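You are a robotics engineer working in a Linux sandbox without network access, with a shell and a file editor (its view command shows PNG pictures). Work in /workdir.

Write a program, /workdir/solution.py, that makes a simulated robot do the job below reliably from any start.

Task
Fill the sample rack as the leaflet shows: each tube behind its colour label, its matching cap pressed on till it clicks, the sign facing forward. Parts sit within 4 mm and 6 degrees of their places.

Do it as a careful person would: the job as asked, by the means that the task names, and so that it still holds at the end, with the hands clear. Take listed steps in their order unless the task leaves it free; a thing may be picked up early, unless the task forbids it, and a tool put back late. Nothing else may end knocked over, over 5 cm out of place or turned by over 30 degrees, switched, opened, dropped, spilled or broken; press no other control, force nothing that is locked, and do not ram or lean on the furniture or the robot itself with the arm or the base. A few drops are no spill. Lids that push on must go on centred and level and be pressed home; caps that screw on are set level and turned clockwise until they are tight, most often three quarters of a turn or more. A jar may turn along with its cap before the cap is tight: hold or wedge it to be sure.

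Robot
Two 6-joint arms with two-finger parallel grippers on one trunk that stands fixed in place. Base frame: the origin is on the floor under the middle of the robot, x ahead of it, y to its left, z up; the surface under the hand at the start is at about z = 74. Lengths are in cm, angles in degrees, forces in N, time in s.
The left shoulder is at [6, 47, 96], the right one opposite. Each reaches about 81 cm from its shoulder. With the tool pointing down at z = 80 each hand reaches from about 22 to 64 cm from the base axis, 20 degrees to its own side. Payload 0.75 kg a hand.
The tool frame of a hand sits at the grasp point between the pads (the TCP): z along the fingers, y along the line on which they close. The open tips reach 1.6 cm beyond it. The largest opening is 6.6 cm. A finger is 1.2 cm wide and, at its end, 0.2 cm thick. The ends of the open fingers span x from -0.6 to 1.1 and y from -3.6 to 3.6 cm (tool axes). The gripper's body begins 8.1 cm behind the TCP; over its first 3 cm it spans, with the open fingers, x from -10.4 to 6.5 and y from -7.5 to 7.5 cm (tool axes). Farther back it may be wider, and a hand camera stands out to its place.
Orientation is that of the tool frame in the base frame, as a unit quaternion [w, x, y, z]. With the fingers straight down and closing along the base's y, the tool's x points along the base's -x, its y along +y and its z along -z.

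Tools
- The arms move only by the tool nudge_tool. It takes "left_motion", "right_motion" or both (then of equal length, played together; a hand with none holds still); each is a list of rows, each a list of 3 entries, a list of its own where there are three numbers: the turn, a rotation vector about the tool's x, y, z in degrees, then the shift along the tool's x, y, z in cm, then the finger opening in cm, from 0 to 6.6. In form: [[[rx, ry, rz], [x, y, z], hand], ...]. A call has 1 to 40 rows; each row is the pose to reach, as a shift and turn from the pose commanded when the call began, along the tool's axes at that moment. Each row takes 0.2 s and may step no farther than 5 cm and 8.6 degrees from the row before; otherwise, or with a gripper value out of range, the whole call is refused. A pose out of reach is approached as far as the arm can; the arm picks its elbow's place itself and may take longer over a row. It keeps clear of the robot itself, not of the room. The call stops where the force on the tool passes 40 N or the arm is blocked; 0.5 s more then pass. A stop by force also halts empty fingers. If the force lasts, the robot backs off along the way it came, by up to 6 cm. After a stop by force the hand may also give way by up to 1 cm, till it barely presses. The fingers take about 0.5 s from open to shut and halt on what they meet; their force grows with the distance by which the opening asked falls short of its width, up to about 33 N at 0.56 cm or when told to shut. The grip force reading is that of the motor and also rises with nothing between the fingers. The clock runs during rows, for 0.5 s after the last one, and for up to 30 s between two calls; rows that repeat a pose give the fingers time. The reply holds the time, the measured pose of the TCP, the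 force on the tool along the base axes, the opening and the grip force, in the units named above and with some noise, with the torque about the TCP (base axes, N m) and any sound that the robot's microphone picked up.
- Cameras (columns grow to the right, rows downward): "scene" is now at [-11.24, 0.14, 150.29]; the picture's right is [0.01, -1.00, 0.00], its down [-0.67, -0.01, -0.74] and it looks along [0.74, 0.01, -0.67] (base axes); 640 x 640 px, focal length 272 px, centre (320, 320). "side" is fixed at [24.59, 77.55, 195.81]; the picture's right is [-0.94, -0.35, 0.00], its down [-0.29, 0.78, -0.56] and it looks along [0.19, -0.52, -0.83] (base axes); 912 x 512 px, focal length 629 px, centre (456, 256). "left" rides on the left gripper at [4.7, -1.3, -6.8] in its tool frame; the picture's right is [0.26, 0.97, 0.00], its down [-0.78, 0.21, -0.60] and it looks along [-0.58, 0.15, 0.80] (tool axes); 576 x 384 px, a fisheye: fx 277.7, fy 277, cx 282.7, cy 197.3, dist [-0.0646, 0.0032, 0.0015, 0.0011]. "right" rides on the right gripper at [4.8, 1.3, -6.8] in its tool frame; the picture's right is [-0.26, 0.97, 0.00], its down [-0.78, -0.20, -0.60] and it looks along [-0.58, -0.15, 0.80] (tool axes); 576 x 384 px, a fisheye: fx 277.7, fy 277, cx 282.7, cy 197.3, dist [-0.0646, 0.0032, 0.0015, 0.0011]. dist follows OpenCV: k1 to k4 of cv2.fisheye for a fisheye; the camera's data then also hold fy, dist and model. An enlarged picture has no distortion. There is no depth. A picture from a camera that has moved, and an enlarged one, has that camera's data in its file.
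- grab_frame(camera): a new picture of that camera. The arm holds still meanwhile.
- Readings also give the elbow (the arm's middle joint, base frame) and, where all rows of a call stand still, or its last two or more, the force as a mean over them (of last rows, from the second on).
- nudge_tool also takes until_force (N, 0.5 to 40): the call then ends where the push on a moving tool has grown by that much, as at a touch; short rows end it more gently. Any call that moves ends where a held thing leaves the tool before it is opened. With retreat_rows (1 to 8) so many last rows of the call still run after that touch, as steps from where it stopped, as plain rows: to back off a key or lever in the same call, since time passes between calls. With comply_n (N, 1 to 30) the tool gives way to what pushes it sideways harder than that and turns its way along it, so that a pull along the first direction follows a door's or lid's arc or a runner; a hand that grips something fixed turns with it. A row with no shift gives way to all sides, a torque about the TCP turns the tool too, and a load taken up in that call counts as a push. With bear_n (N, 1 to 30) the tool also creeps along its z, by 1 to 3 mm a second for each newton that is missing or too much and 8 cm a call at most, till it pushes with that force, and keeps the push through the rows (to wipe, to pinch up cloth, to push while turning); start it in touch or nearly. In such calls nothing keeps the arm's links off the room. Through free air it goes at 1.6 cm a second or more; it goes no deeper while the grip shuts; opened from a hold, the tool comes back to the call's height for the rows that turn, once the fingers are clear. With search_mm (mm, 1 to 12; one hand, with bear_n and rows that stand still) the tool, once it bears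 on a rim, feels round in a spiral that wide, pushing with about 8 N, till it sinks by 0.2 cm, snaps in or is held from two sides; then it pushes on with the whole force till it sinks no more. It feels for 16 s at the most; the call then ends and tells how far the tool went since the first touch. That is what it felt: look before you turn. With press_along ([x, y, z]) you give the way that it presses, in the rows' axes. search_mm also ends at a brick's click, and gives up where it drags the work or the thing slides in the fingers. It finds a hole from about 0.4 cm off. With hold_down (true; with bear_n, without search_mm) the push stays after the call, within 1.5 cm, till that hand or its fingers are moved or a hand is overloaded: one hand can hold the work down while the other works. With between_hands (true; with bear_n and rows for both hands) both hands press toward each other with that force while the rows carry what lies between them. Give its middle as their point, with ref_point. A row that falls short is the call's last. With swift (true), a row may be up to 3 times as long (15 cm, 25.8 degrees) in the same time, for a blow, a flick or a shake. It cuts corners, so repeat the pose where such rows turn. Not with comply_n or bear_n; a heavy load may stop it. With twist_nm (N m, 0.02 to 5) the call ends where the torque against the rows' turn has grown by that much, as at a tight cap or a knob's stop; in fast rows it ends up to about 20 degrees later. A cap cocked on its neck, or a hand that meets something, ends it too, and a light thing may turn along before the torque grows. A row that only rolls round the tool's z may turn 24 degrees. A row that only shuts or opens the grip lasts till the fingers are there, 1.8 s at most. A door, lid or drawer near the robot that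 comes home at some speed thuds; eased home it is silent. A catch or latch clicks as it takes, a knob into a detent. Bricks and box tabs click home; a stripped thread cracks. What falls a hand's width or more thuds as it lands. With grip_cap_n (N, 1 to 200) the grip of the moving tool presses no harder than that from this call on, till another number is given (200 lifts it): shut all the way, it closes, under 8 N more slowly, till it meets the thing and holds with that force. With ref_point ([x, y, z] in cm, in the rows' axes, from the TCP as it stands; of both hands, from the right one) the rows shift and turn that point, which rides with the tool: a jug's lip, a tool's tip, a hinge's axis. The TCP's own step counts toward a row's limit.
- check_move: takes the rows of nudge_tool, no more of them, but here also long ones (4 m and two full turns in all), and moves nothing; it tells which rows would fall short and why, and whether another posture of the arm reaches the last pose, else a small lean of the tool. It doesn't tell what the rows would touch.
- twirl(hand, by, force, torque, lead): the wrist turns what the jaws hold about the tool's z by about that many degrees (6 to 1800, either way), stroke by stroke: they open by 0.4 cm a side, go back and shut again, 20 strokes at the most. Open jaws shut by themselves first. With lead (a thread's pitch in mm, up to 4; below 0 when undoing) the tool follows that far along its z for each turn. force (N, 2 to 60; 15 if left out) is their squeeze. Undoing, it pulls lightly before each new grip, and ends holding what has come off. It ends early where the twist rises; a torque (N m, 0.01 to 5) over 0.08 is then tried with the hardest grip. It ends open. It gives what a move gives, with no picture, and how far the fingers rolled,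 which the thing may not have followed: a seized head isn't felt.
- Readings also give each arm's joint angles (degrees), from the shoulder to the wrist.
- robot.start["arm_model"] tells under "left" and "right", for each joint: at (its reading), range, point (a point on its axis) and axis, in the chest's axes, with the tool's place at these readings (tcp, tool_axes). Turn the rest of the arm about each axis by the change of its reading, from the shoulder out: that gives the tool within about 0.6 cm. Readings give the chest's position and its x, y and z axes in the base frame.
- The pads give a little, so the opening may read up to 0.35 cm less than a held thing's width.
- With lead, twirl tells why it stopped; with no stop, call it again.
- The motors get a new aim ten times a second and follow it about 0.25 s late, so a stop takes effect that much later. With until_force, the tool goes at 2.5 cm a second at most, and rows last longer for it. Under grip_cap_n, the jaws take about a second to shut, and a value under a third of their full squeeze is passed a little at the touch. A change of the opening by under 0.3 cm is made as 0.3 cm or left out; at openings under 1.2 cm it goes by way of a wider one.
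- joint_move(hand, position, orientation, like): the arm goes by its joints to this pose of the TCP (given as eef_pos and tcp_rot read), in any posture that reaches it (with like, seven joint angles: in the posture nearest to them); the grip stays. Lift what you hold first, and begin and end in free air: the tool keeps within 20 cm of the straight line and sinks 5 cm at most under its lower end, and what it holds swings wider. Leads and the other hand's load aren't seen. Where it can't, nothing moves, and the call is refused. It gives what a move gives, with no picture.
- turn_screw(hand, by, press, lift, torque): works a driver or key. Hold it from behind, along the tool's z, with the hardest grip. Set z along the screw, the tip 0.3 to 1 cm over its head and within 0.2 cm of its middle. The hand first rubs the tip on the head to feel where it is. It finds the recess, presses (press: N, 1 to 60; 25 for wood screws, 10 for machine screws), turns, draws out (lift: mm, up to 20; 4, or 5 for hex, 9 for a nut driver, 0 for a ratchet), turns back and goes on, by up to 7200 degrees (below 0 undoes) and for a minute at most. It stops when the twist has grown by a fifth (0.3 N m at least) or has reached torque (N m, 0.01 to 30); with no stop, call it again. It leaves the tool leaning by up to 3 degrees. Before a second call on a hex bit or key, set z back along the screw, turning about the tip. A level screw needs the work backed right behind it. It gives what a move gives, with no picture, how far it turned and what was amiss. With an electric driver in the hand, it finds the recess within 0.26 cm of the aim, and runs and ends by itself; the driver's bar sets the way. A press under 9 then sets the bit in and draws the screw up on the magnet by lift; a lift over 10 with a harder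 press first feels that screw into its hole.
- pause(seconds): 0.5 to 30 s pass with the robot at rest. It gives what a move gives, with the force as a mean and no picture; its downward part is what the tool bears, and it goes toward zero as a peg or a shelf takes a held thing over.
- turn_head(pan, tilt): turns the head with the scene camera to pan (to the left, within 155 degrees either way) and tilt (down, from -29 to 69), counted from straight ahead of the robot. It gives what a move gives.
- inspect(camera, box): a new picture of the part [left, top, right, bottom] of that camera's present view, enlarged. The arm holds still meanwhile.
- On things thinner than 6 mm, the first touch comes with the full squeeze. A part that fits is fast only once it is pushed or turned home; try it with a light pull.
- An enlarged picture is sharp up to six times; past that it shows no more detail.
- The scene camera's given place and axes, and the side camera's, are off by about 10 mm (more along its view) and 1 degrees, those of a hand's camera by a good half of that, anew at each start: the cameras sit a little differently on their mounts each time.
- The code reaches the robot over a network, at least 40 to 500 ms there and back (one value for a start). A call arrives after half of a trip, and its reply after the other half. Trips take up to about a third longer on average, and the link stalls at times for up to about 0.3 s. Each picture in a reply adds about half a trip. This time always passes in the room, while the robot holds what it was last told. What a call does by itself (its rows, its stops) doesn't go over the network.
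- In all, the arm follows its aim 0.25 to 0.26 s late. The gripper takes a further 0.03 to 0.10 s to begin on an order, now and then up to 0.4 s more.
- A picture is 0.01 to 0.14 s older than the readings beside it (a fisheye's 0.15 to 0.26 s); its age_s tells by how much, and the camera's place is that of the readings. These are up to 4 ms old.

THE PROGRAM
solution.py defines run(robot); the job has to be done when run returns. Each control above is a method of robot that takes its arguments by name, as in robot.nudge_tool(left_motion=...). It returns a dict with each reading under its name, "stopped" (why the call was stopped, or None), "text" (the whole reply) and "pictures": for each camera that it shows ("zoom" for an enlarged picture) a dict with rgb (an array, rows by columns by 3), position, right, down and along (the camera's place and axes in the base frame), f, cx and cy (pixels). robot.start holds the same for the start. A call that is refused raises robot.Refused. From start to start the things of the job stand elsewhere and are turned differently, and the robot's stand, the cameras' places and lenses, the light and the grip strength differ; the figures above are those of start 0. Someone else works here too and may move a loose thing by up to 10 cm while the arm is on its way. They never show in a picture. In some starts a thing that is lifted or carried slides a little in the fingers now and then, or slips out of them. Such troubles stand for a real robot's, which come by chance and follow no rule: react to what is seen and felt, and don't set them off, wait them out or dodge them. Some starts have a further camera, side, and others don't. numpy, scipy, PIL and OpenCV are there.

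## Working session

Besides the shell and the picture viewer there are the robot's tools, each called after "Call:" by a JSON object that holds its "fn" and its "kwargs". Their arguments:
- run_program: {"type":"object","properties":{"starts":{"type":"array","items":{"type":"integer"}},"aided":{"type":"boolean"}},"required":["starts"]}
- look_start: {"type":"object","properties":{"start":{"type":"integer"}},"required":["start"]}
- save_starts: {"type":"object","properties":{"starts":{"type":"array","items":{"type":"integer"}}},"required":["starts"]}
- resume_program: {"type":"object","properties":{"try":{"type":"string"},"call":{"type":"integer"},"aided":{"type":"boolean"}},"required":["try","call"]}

Start 0 reads:
time_s: 0.0
left_eef_pos: [32.92, 12.94, 102.71]
left_tcp_rot: [-0.003, 0.001, 1.0, 0.004]
left_ft_force: [0.2, -0.8, -0.2]
left_moment: [0.04, 0.06, 0.0]
left_gripper_width: 6.61
left_grip_force: 0.1
left_joint angles: [51.7, 15.1, 0.0, 76.2, 0.0, 89.2, 51.5]
left_elbow: [14.39, 36.3, 123.41]
right_eef_pos: [37.54, -18.44, 101.25]
right_tcp_rot: [-0.004, -0.001, 1.0, -0.004]
right_ft_force: [-0.1, 1.1, 0.0]
right_moment: [-0.01, -0.02, 0.0]
right_gripper_width: 6.61
right_grip_force: 0.1
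right_joint angles: [42.2, 13.7, 0.0, 81.1, 0.0, 85.9, 42.0]
right_elbow: [15.61, -38.29, 123.73]
chest position: [0.01, 0.0, 95.99]
chest axes: [[1.0, 0.0, 0.0], [0.0, 1.0, 0.0], [0.0, 0.0, 1.0]]
head pan, tilt: [0.9, 42.3]
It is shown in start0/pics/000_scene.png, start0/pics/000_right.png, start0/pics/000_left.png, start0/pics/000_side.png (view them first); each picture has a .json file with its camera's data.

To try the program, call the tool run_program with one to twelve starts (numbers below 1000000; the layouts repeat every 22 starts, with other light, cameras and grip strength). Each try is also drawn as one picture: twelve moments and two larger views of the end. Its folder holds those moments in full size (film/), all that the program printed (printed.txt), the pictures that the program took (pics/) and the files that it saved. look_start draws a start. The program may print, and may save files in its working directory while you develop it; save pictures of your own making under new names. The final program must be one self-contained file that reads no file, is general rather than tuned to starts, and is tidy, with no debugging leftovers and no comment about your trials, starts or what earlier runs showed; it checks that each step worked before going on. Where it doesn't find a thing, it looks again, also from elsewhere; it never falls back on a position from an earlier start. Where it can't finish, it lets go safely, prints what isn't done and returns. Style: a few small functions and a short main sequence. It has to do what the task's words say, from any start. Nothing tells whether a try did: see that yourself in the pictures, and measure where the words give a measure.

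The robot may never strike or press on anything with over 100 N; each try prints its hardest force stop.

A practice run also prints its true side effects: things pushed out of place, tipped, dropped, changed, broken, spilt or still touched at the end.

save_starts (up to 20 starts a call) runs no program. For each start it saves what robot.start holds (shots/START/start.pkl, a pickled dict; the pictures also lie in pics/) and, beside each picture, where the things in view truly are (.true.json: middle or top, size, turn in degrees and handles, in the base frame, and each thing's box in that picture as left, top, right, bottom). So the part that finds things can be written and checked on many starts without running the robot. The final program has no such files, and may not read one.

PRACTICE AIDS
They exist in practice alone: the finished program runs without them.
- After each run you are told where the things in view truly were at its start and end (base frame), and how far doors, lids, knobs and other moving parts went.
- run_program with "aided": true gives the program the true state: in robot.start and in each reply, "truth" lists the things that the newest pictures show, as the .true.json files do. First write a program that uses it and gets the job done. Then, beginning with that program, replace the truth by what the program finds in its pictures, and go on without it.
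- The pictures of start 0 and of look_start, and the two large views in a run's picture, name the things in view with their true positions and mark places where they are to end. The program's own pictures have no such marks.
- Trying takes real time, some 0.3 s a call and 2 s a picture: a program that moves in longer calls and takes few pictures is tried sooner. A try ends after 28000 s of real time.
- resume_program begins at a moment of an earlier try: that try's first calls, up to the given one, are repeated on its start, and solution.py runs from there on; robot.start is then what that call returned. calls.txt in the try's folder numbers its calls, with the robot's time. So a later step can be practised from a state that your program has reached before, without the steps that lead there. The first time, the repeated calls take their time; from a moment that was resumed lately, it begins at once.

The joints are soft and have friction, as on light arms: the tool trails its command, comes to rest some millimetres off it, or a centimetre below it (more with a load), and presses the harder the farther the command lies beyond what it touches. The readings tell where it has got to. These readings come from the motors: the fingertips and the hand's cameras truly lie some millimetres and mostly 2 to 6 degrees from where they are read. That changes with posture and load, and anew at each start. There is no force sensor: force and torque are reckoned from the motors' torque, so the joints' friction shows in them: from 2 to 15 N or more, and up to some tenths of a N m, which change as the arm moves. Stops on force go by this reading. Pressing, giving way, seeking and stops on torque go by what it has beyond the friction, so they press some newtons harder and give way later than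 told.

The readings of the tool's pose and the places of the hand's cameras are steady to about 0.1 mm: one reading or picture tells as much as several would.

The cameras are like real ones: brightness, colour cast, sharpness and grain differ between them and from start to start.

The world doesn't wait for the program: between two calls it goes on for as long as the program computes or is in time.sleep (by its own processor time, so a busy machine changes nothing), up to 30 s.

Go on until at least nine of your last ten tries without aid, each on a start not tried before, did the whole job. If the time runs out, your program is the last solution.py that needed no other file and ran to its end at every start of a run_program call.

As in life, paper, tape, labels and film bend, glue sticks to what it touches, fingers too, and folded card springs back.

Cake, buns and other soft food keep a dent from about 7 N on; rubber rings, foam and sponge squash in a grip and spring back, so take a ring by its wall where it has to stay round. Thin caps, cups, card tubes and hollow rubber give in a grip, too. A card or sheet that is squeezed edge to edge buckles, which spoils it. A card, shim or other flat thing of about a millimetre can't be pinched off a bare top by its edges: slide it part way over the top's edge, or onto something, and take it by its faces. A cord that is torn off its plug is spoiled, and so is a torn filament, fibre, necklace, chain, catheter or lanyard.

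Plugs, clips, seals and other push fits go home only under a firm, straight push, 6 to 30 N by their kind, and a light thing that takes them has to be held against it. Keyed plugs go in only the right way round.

```bash
cd /workdir; ls -laR . | head -50; for f in start0/pics/*.json; do echo $f; cat $f; echo; done; nproc; free -g; python3 --version
```

```text
.:
total 16
drwxr-xr-x  4 agent agent 4096 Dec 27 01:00 .
drwxr-xr-x 22 root  root  4096 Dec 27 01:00 ..
drwxr-xr-x  2 agent agent 4096 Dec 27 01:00 pics
drwxr-xr-x  3 agent agent 4096 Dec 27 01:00 start0

./pics:
total 8
drwxr-xr-x 2 agent agent 4096 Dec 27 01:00 .
drwxr-xr-x 4 agent agent 4096 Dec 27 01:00 ..

./start0:
total 12
drwxr-xr-x 3 agent agent 4096 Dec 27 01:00 .
drwxr-xr-x 4 agent agent 4096 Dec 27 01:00 ..
drwxr-xr-x 2 agent agent 4096 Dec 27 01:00 pics

./start0/pics:
total 1772
drwxr-xr-x 2 agent agent   4096 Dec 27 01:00 .
drwxr-xr-x 3 agent agent   4096 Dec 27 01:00 ..
-rw-r--r-- 1 agent agent    270 Jan  1  1970 000_left.json
-rw-r--r-- 1 agent agent 295501 Jan  1  1970 000_left.png
-rw-r--r-- 1 agent agent    274 Jan  1  1970 000_right.json
-rw-r--r-- 1 agent agent 273578 Jan  1  1970 000_right.png
-rw-r--r-- 1 agent agent    194 Jan  1  1970 000_scene.json
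-rw-r--r-- 1 agent agent 490791 Jan  1  1970 000_scene.png
-rw-r--r-- 1 agent agent    195 Jan  1  1970 000_side.json
-rw-r--r-- 1 agent agent 723534 Jan  1  1970 000_side.png
start0/pics/000_left.json
{"position": [28.13, 11.64, 109.43], "right": [-0.255, 0.9669, 0.009], "down": [0.7799, 0.2001, 0.5931], "along": [0.5717, 0.1582, -0.8051], "f": 277.7, "cx": 282.7, "cy": 197.3, "fy": 277.0, "dist": [-0.0646, 0.0032, 0.0015, 0.0011], "model": "fisheye", "age_s": 0.249}
start0/pics/000_right.json
{"position": [32.89, -17.19, 108.05], "right": [0.2525, 0.9676, -0.0105], "down": [0.782, -0.1976, 0.5911], "along": [0.5699, -0.1574, -0.8065], "f": 277.7, "cx": 282.7, "cy": 197.3, "fy": 277.0, "dist": [-0.0646, 0.0032, 0.0015, 0.0011], "model": "fisheye", "age_s": 0.183}
start0/pics/000_scene.json
{"position": [-11.24, 0.14, 150.29], "right": [0.0149, -0.9999, 0.0], "down": [-0.6723, -0.01, -0.7402], "along": [0.7401, 0.0111, -0.6724], "f": 272.4, "cx": 320.0, "cy": 320.0, "age_s": 0.016}
start0/pics/000_side.json
{"position": [24.59, 77.55, 195.81], "right": [-0.9363, -0.3511, 0.0], "down": [-0.292, 0.7789, -0.555], "along": [0.1949, -0.5197, -0.8318], "f": 628.8, "cx": 456.0, "cy": 256.0, "age_s": 0.073}
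2
               total        used        free      shared  buff/cache   available
Mem:               3           0           3           0           0           3
Swap:              0           0           0
Python 3.13.15
```

View /workdir/start0/pics/000_scene.png

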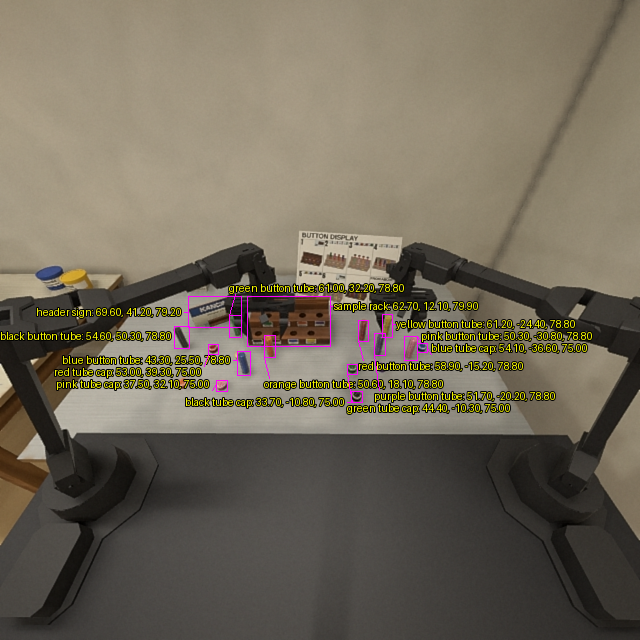

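View /workdir/start0/pics/000_right.png

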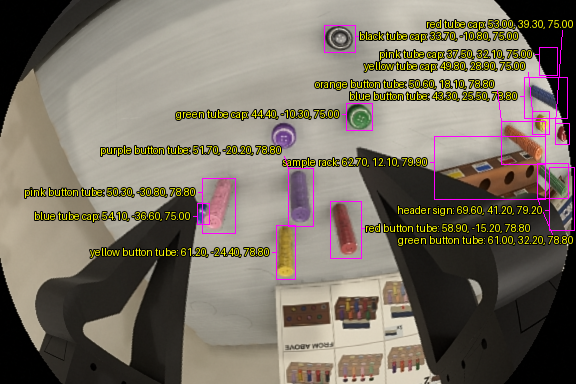

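View /workdir/start0/pics/000_left.png

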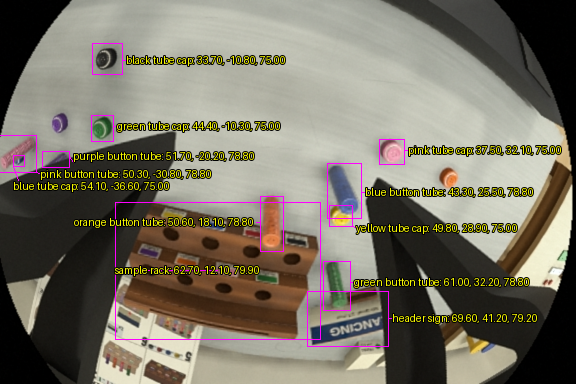

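View /workdir/start0/pics/000_side.png

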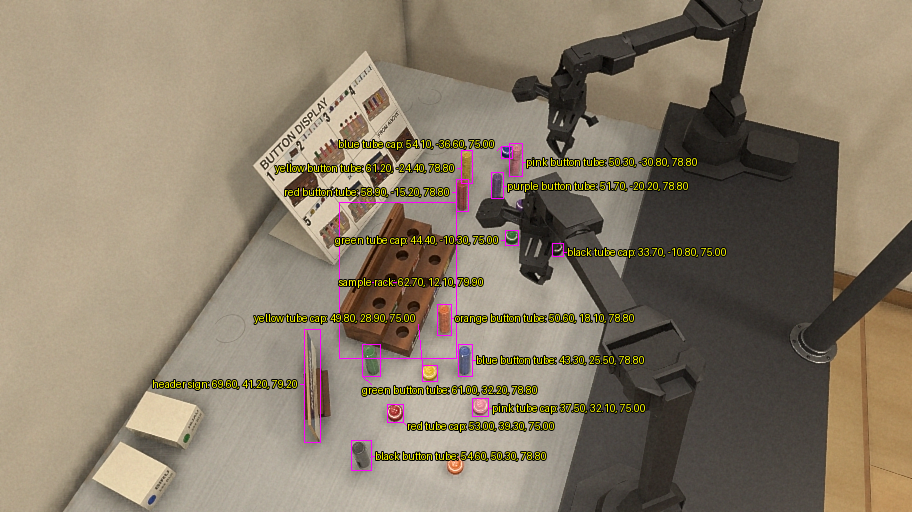

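Call:
{"fn": "save_starts", "kwargs": {"starts": [0,1,2,3,4,5,6,7,8,9,10,11,12,13,14,15,16,17,18,19]}}

```text
shots/0: start.pkl, pics/000_scene.true.json, pics/000_right.true.json, pics/000_left.true.json, pics/000_side.true.json
shots/1: start.pkl, pics/000_scene.true.json, pics/000_right.true.json, pics/000_left.true.json, pics/000_side.true.json
shots/2: start.pkl, pics/000_scene.true.json, pics/000_right.true.json, pics/000_left.true.json, pics/000_side.true.json
shots/3: start.pkl, pics/000_scene.true.json, pics/000_right.true.json, pics/000_left.true.json, pics/000_side.true.json
shots/4: start.pkl, pics/000_scene.true.json, pics/000_right.true.json, pics/000_left.true.json, pics/000_side.true.json
shots/5: start.pkl, pics/000_scene.true.json, pics/000_right.true.json, pics/000_left.true.json, pics/000_side.true.json
shots/6: start.pkl, pics/000_scene.true.json, pics/000_right.true.json, pics/000_left.true.json, pics/000_side.true.json
shots/7: start.pkl, pics/000_scene.true.json, pics/000_right.true.json, pics/000_left.true.json, pics/000_side.true.json
shots/8: start.pkl, pics/000_scene.true.json, pics/000_right.true.json, pics/000_left.true.json, pics/000_side.true.json
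shots/9: start.pkl, pics/000_scene.true.json, pics/000_right.true.json, pics/000_left.true.json, pics/000_side.true.json
shots/10: start.pkl, pics/000_scene.true.json, pics/000_right.true.json, pics/000_left.true.json, pics/000_side.true.json
shots/11: start.pkl, pics/000_scene.true.json, pics/000_right.true.json, pics/000_left.true.json, pics/000_side.true.json
shots/12: start.pkl, pics/000_scene.true.json, pics/000_right.true.json, pics/000_left.true.json, pics/000_side.true.json
shots/13: start.pkl, pics/000_scene.true.json, pics/000_right.true.json, pics/000_left.true.json, pics/000_side.true.json
shots/14: start.pkl, pics/000_scene.true.json, pics/000_right.true.json, pics/000_left.true.json, pics/000_side.true.json
shots/15: start.pkl, pics/000_scene.true.json, pics/000_right.true.json, pics/000_left.true.json, pics/000_side.true.json
shots/16: start.pkl, pics/000_scene.true.json, pics/000_right.true.json, pics/000_left.true.json, pics/000_side.true.json
shots/17: start.pkl, pics/000_scene.true.json, pics/000_right.true.json, pics/000_left.true.json, pics/000_side.true.json
shots/18: start.pkl, pics/000_scene.true.json, pics/000_right.true.json, pics/000_left.true.json, pics/000_side.true.json
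shots/19: start.pkl, pics/000_scene.true.json, pics/000_right.true.json, pics/000_left.true.json, pics/000_side.true.json
```

Call:
{"fn": "save_starts", "kwargs": {"starts": [20,21]}}

```text
shots/20: start.pkl, pics/000_scene.true.json, pics/000_right.true.json, pics/000_left.true.json, pics/000_side.true.json
shots/21: start.pkl, pics/000_scene.true.json, pics/000_right.true.json, pics/000_left.true.json, pics/000_side.true.json
```

```bash
cd /workdir; ls shots/0 shots/0/pics; for f in shots/0/pics/*.true.json; do echo $f; cat $f; echo; done; python3 -c "
import pickle
d=pickle.load(open('shots/0/start.pkl','rb'))
for k,v in d.items():
    if k=='pictures':
        for c,p in v.items(): print(c,{a:(b.shape if hasattr(b,'shape') else b) for a,b in p.items()})
    else: print(k,repr(v))
"; pip list 2>/dev/null
```

```text
shots/0:
pics
start.pkl

shots/0/pics:
000_left.json
000_left.png
000_left.true.json
000_right.json
000_right.png
000_right.true.json
000_scene.json
000_scene.png
000_scene.true.json
000_side.json
000_side.png
000_side.true.json
shots/0/pics/000_left.true.json
{"time_s": 0.0, "things": [{"name": "sample rack", "centre": [62.7, 12.1, 79.9], "size": [30.0, 14.6, 11.8], "yaw": -89.0, "tilt": 0, "foot_top_z": [74.0, 85.8], "box": [115, 202, 320, 339]}, {"name": "black button tube", "centre": [54.6, 50.3, 78.8], "size": [2.7, 2.7, 9.5], "yaw": -45.0, "tilt": 0, "foot_top_z": [74.0, 83.5]}, {"name": "red button tube", "centre": [58.9, -15.2, 78.8], "size": [2.7, 2.7, 9.5], "yaw": -67.0, "tilt": 0, "foot_top_z": [74.0, 83.5]}, {"name": "blue button tube", "centre": [43.3, 25.5, 78.8], "size": [2.7, 2.7, 9.5], "yaw": -112.0, "tilt": 0, "foot_top_z": [74.0, 83.5], "box": [327, 163, 361, 218]}, {"name": "yellow button tube", "centre": [61.2, -24.4, 78.8],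 "size": [2.7, 2.7, 9.5], "yaw": -121.0, "tilt": 0, "foot_top_z": [74.0, 83.5]}, {"name": "green button tube", "centre": [61.0, 32.2, 78.8], "size": [2.7, 2.7, 9.5], "yaw": -62.0, "tilt": 0, "foot_top_z": [74.0, 83.5], "box": [323, 261, 350, 310]}, {"name": "pink button tube", "centre": [50.3, -30.8, 78.8], "size": [2.7, 2.7, 9.5], "yaw": -87.0, "tilt": 0, "foot_top_z": [74.0, 83.5], "box": [-2, 135, 36, 172]}, {"name": "orange button tube", "centre": [50.6, 18.1, 78.8], "size": [2.7, 2.7, 9.5], "yaw": -106.0, "tilt": 0, "foot_top_z": [74.0, 83.5], "box": [260, 196, 283, 251]}, {"name": "purple button tube", "centre": [51.7, -20.2, 78.8], "size": [2.7, 2.7, 9.5], "yaw": -67.0, "tilt": 0, "foot_top_z": [74.0, 83.5], "box": [42, 151, 69, 167]}, {"name": "header sign", "centre": [69.6, 41.2, 79.2], "size": [20.0, 0.5, 9.5], "yaw": -59.0, "tilt": 0, "foot_top_z": [74.5, 84.0], "box": [307, 291, 388, 346]}, {"name": "black tube cap", "centre": [33.7, -10.8, 75.0], "size": [3.2, 3.2, 1.9], "yaw": 140.0, "tilt": 0, "foot_top_z": [74.0, 75.9], "box": [92, 43, 122, 74]}, {"name": "red tube cap", "centre": [53.0, 39.3, 75.0], "size": [3.2, 3.2, 1.9], "yaw": -5.0, "tilt": 0, "foot_top_z": [74.0, 75.9]}, {"name": "blue tube cap", "centre": [54.1, -36.6, 75.0], "size": [3.2, 3.2, 1.9], "yaw": -163.0, "tilt": 0, "foot_top_z": [74.0, 75.9], "box": [13, 155, 24, 166]}, {"name": "yellow tube cap", "centre": [49.8, 28.9, 75.0], "size": [3.2, 3.2, 1.9], "yaw": -116.0, "tilt": 0, "foot_top_z": [74.0, 75.9], "box": [329, 205, 352, 226]}, {"name": "green tube cap", "centre": [44.4, -10.3, 75.0], "size": [3.2, 3.2, 1.9], "yaw": -124.0, "tilt": 0, "foot_top_z": [74.0, 75.9], "box": [91, 115, 113, 141]}, {"name": "pink tube cap", "centre": [37.5, 32.1, 75.0], "size": [3.2, 3.2, 1.9], "yaw": -45.0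, "tilt": 0, "foot_top_z": [74.0, 75.9], "box": [379, 139, 404, 164]}]}
shots/0/pics/000_right.true.json
{"time_s": 0.0, "things": [{"name": "sample rack", "centre": [62.7, 12.1, 79.9], "size": [30.0, 14.6, 11.8], "yaw": -89.0, "tilt": 0, "foot_top_z": [74.0, 85.8], "box": [434, 136, 545, 199]}, {"name": "black button tube", "centre": [54.6, 50.3, 78.8], "size": [2.7, 2.7, 9.5], "yaw": -45.0, "tilt": 0, "foot_top_z": [74.0, 83.5]}, {"name": "red button tube", "centre": [58.9, -15.2, 78.8], "size": [2.7, 2.7, 9.5], "yaw": -67.0, "tilt": 0, "foot_top_z": [74.0, 83.5], "box": [330, 201, 361, 258]}, {"name": "blue button tube", "centre": [43.3, 25.5, 78.8], "size": [2.7, 2.7, 9.5], "yaw": -112.0, "tilt": 0, "foot_top_z": [74.0, 83.5], "box": [524, 77, 567, 118]}, {"name": "yellow button tube", "centre": [61.2, -24.4, 78.8], "size": [2.7, 2.7, 9.5], "yaw": -121.0, "tilt": 0, "foot_top_z": [74.0, 83.5], "box": [276, 225, 295, 279]}, {"name": "green button tube", "centre": [61.0, 32.2, 78.8], "size": [2.7, 2.7, 9.5], "yaw": -62.0, "tilt": 0, "foot_top_z": [74.0, 83.5], "box": [537, 163, 568, 198]}, {"name": "pink button tube", "centre": [50.3, -30.8, 78.8], "size": [2.7, 2.7, 9.5], "yaw": -87.0, "tilt": 0, "foot_top_z": [74.0, 83.5], "box": [202, 178, 235, 233]}, {"name": "orange button tube", "centre": [50.6, 18.1, 78.8], "size": [2.7, 2.7, 9.5], "yaw": -106.0, "tilt": 0, "foot_top_z": [74.0, 83.5], "box": [501, 121, 545, 164]}, {"name": "purple button tube", "centre": [51.7, -20.2, 78.8], "size": [2.7, 2.7, 9.5], "yaw": -67.0, "tilt": 0, "foot_top_z": [74.0, 83.5], "box": [288, 168, 313, 226]}, {"name": "header sign", "centre": [69.6, 41.2, 79.2], "size": [20.0, 0.5, 9.5], "yaw": -59.0, "tilt": 0, "foot_top_z": [74.5, 84.0], "box": [549, 167, 574, 230]}, {"name": "black tube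 cap", "centre": [33.7, -10.8, 75.0], "size": [3.2, 3.2, 1.9], "yaw": 140.0, "tilt": 0, "foot_top_z": [74.0, 75.9], "box": [324, 25, 355, 52]}, {"name": "red tube cap", "centre": [53.0, 39.3, 75.0], "size": [3.2, 3.2, 1.9], "yaw": -5.0, "tilt": 0, "foot_top_z": [74.0, 75.9], "box": [555, 123, 569, 144]}, {"name": "blue tube cap", "centre": [54.1, -36.6, 75.0], "size": [3.2, 3.2, 1.9], "yaw": -163.0, "tilt": 0, "foot_top_z": [74.0, 75.9], "box": [197, 203, 209, 224]}, {"name": "yellow tube cap", "centre": [49.8, 28.9, 75.0], "size": [3.2, 3.2, 1.9], "yaw": -116.0, "tilt": 0, "foot_top_z": [74.0, 75.9], "box": [532, 111, 549, 134]}, {"name": "green tube cap", "centre": [44.4, -10.3, 75.0], "size": [3.2, 3.2, 1.9], "yaw": -124.0, "tilt": 0, "foot_top_z": [74.0, 75.9], "box": [346, 103, 372, 130]}, {"name": "pink tube cap", "centre": [37.5, 32.1, 75.0], "size": [3.2, 3.2, 1.9], "yaw": -45.0, "tilt": 0, "foot_top_z": [74.0, 75.9], "box": [539, 47, 557, 75]}]}
shots/0/pics/000_scene.true.json
{"time_s": 0.0, "things": [{"name": "sample rack", "centre": [62.7, 12.1, 79.9], "size": [30.0, 14.6, 11.8], "yaw": -89.0, "tilt": 0, "foot_top_z": [74.0, 85.8], "box": [247, 296, 330, 346]}, {"name": "black button tube", "centre": [54.6, 50.3, 78.8], "size": [2.7, 2.7, 9.5], "yaw": -45.0, "tilt": 0, "foot_top_z": [74.0, 83.5], "box": [174, 326, 189, 348]}, {"name": "red button tube", "centre": [58.9, -15.2, 78.8], "size": [2.7, 2.7, 9.5], "yaw": -67.0, "tilt": 0, "foot_top_z": [74.0, 83.5], "box": [358, 320, 368, 341]}, {"name": "blue button tube", "centre": [43.3, 25.5, 78.8], "size": [2.7, 2.7, 9.5], "yaw": -112.0, "tilt": 0, "foot_top_z": [74.0, 83.5], "box": [237, 351, 250, 375]}, {"name": "yellow button tube", "centre": [61.2, -24.4, 78.8], "size": [2.7, 2.7, 9.5], "yaw": -121.0, "tilt":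 0, "foot_top_z": [74.0, 83.5], "box": [382, 314, 392, 337]}, {"name": "green button tube", "centre": [61.0, 32.2, 78.8], "size": [2.7, 2.7, 9.5], "yaw": -62.0, "tilt": 0, "foot_top_z": [74.0, 83.5], "box": [229, 315, 241, 337]}, {"name": "pink button tube", "centre": [50.3, -30.8, 78.8], "size": [2.7, 2.7, 9.5], "yaw": -87.0, "tilt": 0, "foot_top_z": [74.0, 83.5], "box": [404, 336, 417, 360]}, {"name": "orange button tube", "centre": [50.6, 18.1, 78.8], "size": [2.7, 2.7, 9.5], "yaw": -106.0, "tilt": 0, "foot_top_z": [74.0, 83.5], "box": [264, 335, 275, 357]}, {"name": "purple button tube", "centre": [51.7, -20.2, 78.8], "size": [2.7, 2.7, 9.5], "yaw": -67.0, "tilt": 0, "foot_top_z": [74.0, 83.5], "box": [374, 333, 385, 355]}, {"name": "header sign", "centre": [69.6, 41.2, 79.2], "size": [20.0, 0.5, 9.5], "yaw": -59.0, "tilt": 0, "foot_top_z": [74.5, 84.0], "box": [188, 296, 241, 327]}, {"name": "black tube cap", "centre": [33.7, -10.8, 75.0], "size": [3.2, 3.2, 1.9], "yaw": 140.0, "tilt": 0, "foot_top_z": [74.0, 75.9], "box": [351, 391, 362, 402]}, {"name": "red tube cap", "centre": [53.0, 39.3, 75.0], "size": [3.2, 3.2, 1.9], "yaw": -5.0, "tilt": 0, "foot_top_z": [74.0, 75.9], "box": [208, 344, 218, 354]}, {"name": "blue tube cap", "centre": [54.1, -36.6, 75.0], "size": [3.2, 3.2, 1.9], "yaw": -163.0, "tilt": 0, "foot_top_z": [74.0, 75.9], "box": [417, 343, 427, 352]}, {"name": "yellow tube cap", "centre": [49.8, 28.9, 75.0], "size": [3.2, 3.2, 1.9], "yaw": -116.0, "tilt": 0, "foot_top_z": [74.0, 75.9]}, {"name": "green tube cap", "centre": [44.4, -10.3, 75.0], "size": [3.2, 3.2, 1.9], "yaw": -124.0, "tilt": 0, "foot_top_z": [74.0, 75.9], "box": [347, 364, 357, 374]}, {"name": "pink tube cap", "centre": [37.5, 32.1, 75.0], "size": [3.2, 3.2, 1.9], "yaw": -45.0, "tilt":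 0, "foot_top_z": [74.0, 75.9], "box": [216, 380, 227, 391]}]}
shots/0/pics/000_side.true.json
{"time_s": 0.0, "things": [{"name": "sample rack", "centre": [62.7, 12.1, 79.9], "size": [30.0, 14.6, 11.8], "yaw": -89.0, "tilt": 0, "foot_top_z": [74.0, 85.8], "box": [339, 202, 456, 358]}, {"name": "black button tube", "centre": [54.6, 50.3, 78.8], "size": [2.7, 2.7, 9.5], "yaw": -45.0, "tilt": 0, "foot_top_z": [74.0, 83.5], "box": [351, 440, 371, 470]}, {"name": "red button tube", "centre": [58.9, -15.2, 78.8], "size": [2.7, 2.7, 9.5], "yaw": -67.0, "tilt": 0, "foot_top_z": [74.0, 83.5], "box": [456, 179, 468, 211]}, {"name": "blue button tube", "centre": [43.3, 25.5, 78.8], "size": [2.7, 2.7, 9.5], "yaw": -112.0, "tilt": 0, "foot_top_z": [74.0, 83.5], "box": [458, 344, 472, 376]}, {"name": "yellow button tube", "centre": [61.2, -24.4, 78.8], "size": [2.7, 2.7, 9.5], "yaw": -121.0, "tilt": 0, "foot_top_z": [74.0, 83.5], "box": [461, 150, 472, 183]}, {"name": "green button tube", "centre": [61.0, 32.2, 78.8], "size": [2.7, 2.7, 9.5], "yaw": -62.0, "tilt": 0, "foot_top_z": [74.0, 83.5], "box": [362, 344, 380, 376]}, {"name": "pink button tube", "centre": [50.3, -30.8, 78.8], "size": [2.7, 2.7, 9.5], "yaw": -87.0, "tilt": 0, "foot_top_z": [74.0, 83.5], "box": [509, 143, 522, 176]}, {"name": "orange button tube", "centre": [50.6, 18.1, 78.8], "size": [2.7, 2.7, 9.5], "yaw": -106.0, "tilt": 0, "foot_top_z": [74.0, 83.5], "box": [437, 304, 451, 335]}, {"name": "purple button tube", "centre": [51.7, -20.2, 78.8], "size": [2.7, 2.7, 9.5], "yaw": -67.0, "tilt": 0, "foot_top_z": [74.0, 83.5], "box": [491, 172, 503, 198]}, {"name": "header sign", "centre": [69.6, 41.2, 79.2], "size": [20.0, 0.5, 9.5], "yaw": -59.0, "tilt": 0, "foot_top_z": [74.5, 84.0], "box": [304, 329, 320, 442]}, {"name":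 "black tube cap", "centre": [33.7, -10.8, 75.0], "size": [3.2, 3.2, 1.9], "yaw": 140.0, "tilt": 0, "foot_top_z": [74.0, 75.9], "box": [552, 243, 563, 256]}, {"name": "red tube cap", "centre": [53.0, 39.3, 75.0], "size": [3.2, 3.2, 1.9], "yaw": -5.0, "tilt": 0, "foot_top_z": [74.0, 75.9], "box": [387, 404, 403, 422]}, {"name": "blue tube cap", "centre": [54.1, -36.6, 75.0], "size": [3.2, 3.2, 1.9], "yaw": -163.0, "tilt": 0, "foot_top_z": [74.0, 75.9], "box": [501, 146, 512, 158]}, {"name": "yellow tube cap", "centre": [49.8, 28.9, 75.0], "size": [3.2, 3.2, 1.9], "yaw": -116.0, "tilt": 0, "foot_top_z": [74.0, 75.9], "box": [422, 365, 437, 381]}, {"name": "green tube cap", "centre": [44.4, -10.3, 75.0], "size": [3.2, 3.2, 1.9], "yaw": -124.0, "tilt": 0, "foot_top_z": [74.0, 75.9], "box": [505, 230, 518, 245]}, {"name": "pink tube cap", "centre": [37.5, 32.1, 75.0], "size": [3.2, 3.2, 1.9], "yaw": -45.0, "tilt": 0, "foot_top_z": [74.0, 75.9], "box": [472, 398, 488, 416]}]}
stopped None
text 'time_s: 0.0\nleft_eef_pos: [32.92, 12.94, 102.71]\nleft_tcp_rot: [-0.003, 0.001, 1.0, 0.004]\nleft_ft_force: [0.2, -0.8, -0.2]\nleft_moment: [0.04, 0.06, 0.0]\nleft_gripper_width: 6.61\nleft_grip_force: 0.1\nleft_joint angles: [51.7, 15.1, 0.0, 76.2, 0.0, 89.2, 51.5]\nleft_elbow: [14.39, 36.3, 123.41]\nright_eef_pos: [37.54, -18.44, 101.25]\nright_tcp_rot: [-0.004, -0.001, 1.0, -0.004]\nright_ft_force: [-0.1, 1.1, 0.0]\nright_moment: [-0.01, -0.02, 0.0]\nright_gripper_width: 6.61\nright_grip_force: 0.1\nright_joint angles: [42.2, 13.7, 0.0, 81.1, 0.0, 85.9, 42.0]\nright_elbow: [15.61, -38.29, 123.73]\nchest position: [0.01, 0.0, 95.99]\nchest axes: [[1.0, 0.0, 0.0], [0.0, 1.0, 0.0], [0.0, 0.0, 1.0]]\nhead pan, tilt: [0.9, 42.3]'
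time_s 0.0
left_eef_pos [32.92, 12.94, 102.71]
left_tcp_rot [-0.003, 0.001, 1.0, 0.004]
left_ft_force [0.2, -0.8, -0.2]
left_moment [0.04, 0.06, 0.0]
left_gripper_width 6.61
left_grip_force 0.1
left_joint angles [51.7, 15.1, 0.0, 76.2, 0.0, 89.2, 51.5]
left_elbow [14.39, 36.3, 123.41]
right_eef_pos [37.54, -18.44, 101.25]
right_tcp_rot [-0.004, -0.001, 1.0, -0.004]
right_ft_force [-0.1, 1.1, 0.0]
right_moment [-0.01, -0.02, 0.0]
right_gripper_width 6.61
right_grip_force 0.1
right_joint angles [42.2, 13.7, 0.0, 81.1, 0.0, 85.9, 42.0]
right_elbow [15.61, -38.29, 123.73]
chest position [0.01, 0.0, 95.99]
chest axes [[1.0, 0.0, 0.0], [0.0, 1.0, 0.0], [0.0, 0.0, 1.0]]
head pan, tilt [0.9, 42.3]
scene {'position': (3,), 'right': (3,), 'down': (3,), 'along': (3,), 'f': 272.4, 'cx': 320.0, 'cy': 320.0, 'age_s': 0.016, 'rgb': (640, 640, 3)}
right {'position': (3,), 'right': (3,), 'down': (3,), 'along': (3,), 'f': 277.7, 'cx': 282.7, 'cy': 197.3, 'fy': 277.0, 'dist': (4,), 'model': 'fisheye', 'age_s': 0.183, 'rgb': (384, 576, 3)}
left {'position': (3,), 'right': (3,), 'down': (3,), 'along': (3,), 'f': 277.7, 'cx': 282.7, 'cy': 197.3, 'fy': 277.0, 'dist': (4,), 'model': 'fisheye', 'age_s': 0.249, 'rgb': (384, 576, 3)}
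side {'position': (3,), 'right': (3,), 'down': (3,), 'along': (3,), 'f': 628.8, 'cx': 456.0, 'cy': 256.0, 'age_s': 0.073, 'rgb': (512, 912, 3)}
arm_model {'left': {'at': [51.66, 15.14, 0.0, 76.22, 0.04, 89.18, 51.49], 'range': [[-175.0, 175.0], [-104.0, 70.0], [0.0, 0.0], [2.0, 178.0], [-175.0, 175.0], [-105.0, 126.0], [-175.0, 175.0]], 'point': [[6.0, 47.0, -4.8], [6.0, 47.0, 0.0], [6.0, 47.0, 0.0], [14.43, 36.35, 27.4], [26.83, 20.67, 26.93], [33.03, 12.82, 26.69], [32.97, 12.9, 16.22]], 'axis': [[0.0, 0.0, -1.0], [0.7843, 0.6204, 0.0], [0.0, 0.0, 0.0], [0.7843, 0.6204, 0.0], [-0.6202, 0.7841, 0.0237], [0.7843, 0.6204, -0.0007], [0.0064, -0.0069, 1.0]], 'slides': [False, False, False, False, False, False, False], 'tcp': [32.91, 12.96, 6.72], 'tool_axes': [[-1.0, 0.0021, 0.0056], [0.0021, 1.0, 0.0069], [-0.0056, 0.0069, -1.0]]}, 'right': {'at': [42.16, 13.72, 0.0, 81.06, -0.03, 85.94, 41.97], 'range': [[-175.0, 175.0], [-104.0, 70.0], [0.0, 0.0], [2.0, 178.0], [-175.0, 175.0], [-105.0, 126.0], [-175.0, 175.0]], 'point': [[6.0, -47.0, -4.81], [6.0, -47.0, 0.0], [6.0, -47.0, 0.0], [15.56, -38.34, 27.73], [30.34, -24.96, 26.06], [37.72, -18.27, 25.23], [37.63, -18.37, 14.75]], 'axis': [[0.0, 0.0, 1.0], [-0.6712, 0.7413, 0.0], [0.0, 0.0, 0.0], [-0.6712, 0.7413, 0.0], [0.7387, 0.6689, -0.0835], [-0.6712, 0.7412, -0.0005], [-0.0091, -0.0089, -0.9999]], 'slides': [False, False, False, False, False, False, False], 'tcp': [37.55, -18.45, 5.25], 'tool_axes': [[-1.0, -0.0025, 0.0083], [-0.0026, 1.0, -0.0089], [-0.0083, -0.0089, -0.9999]]}}
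```

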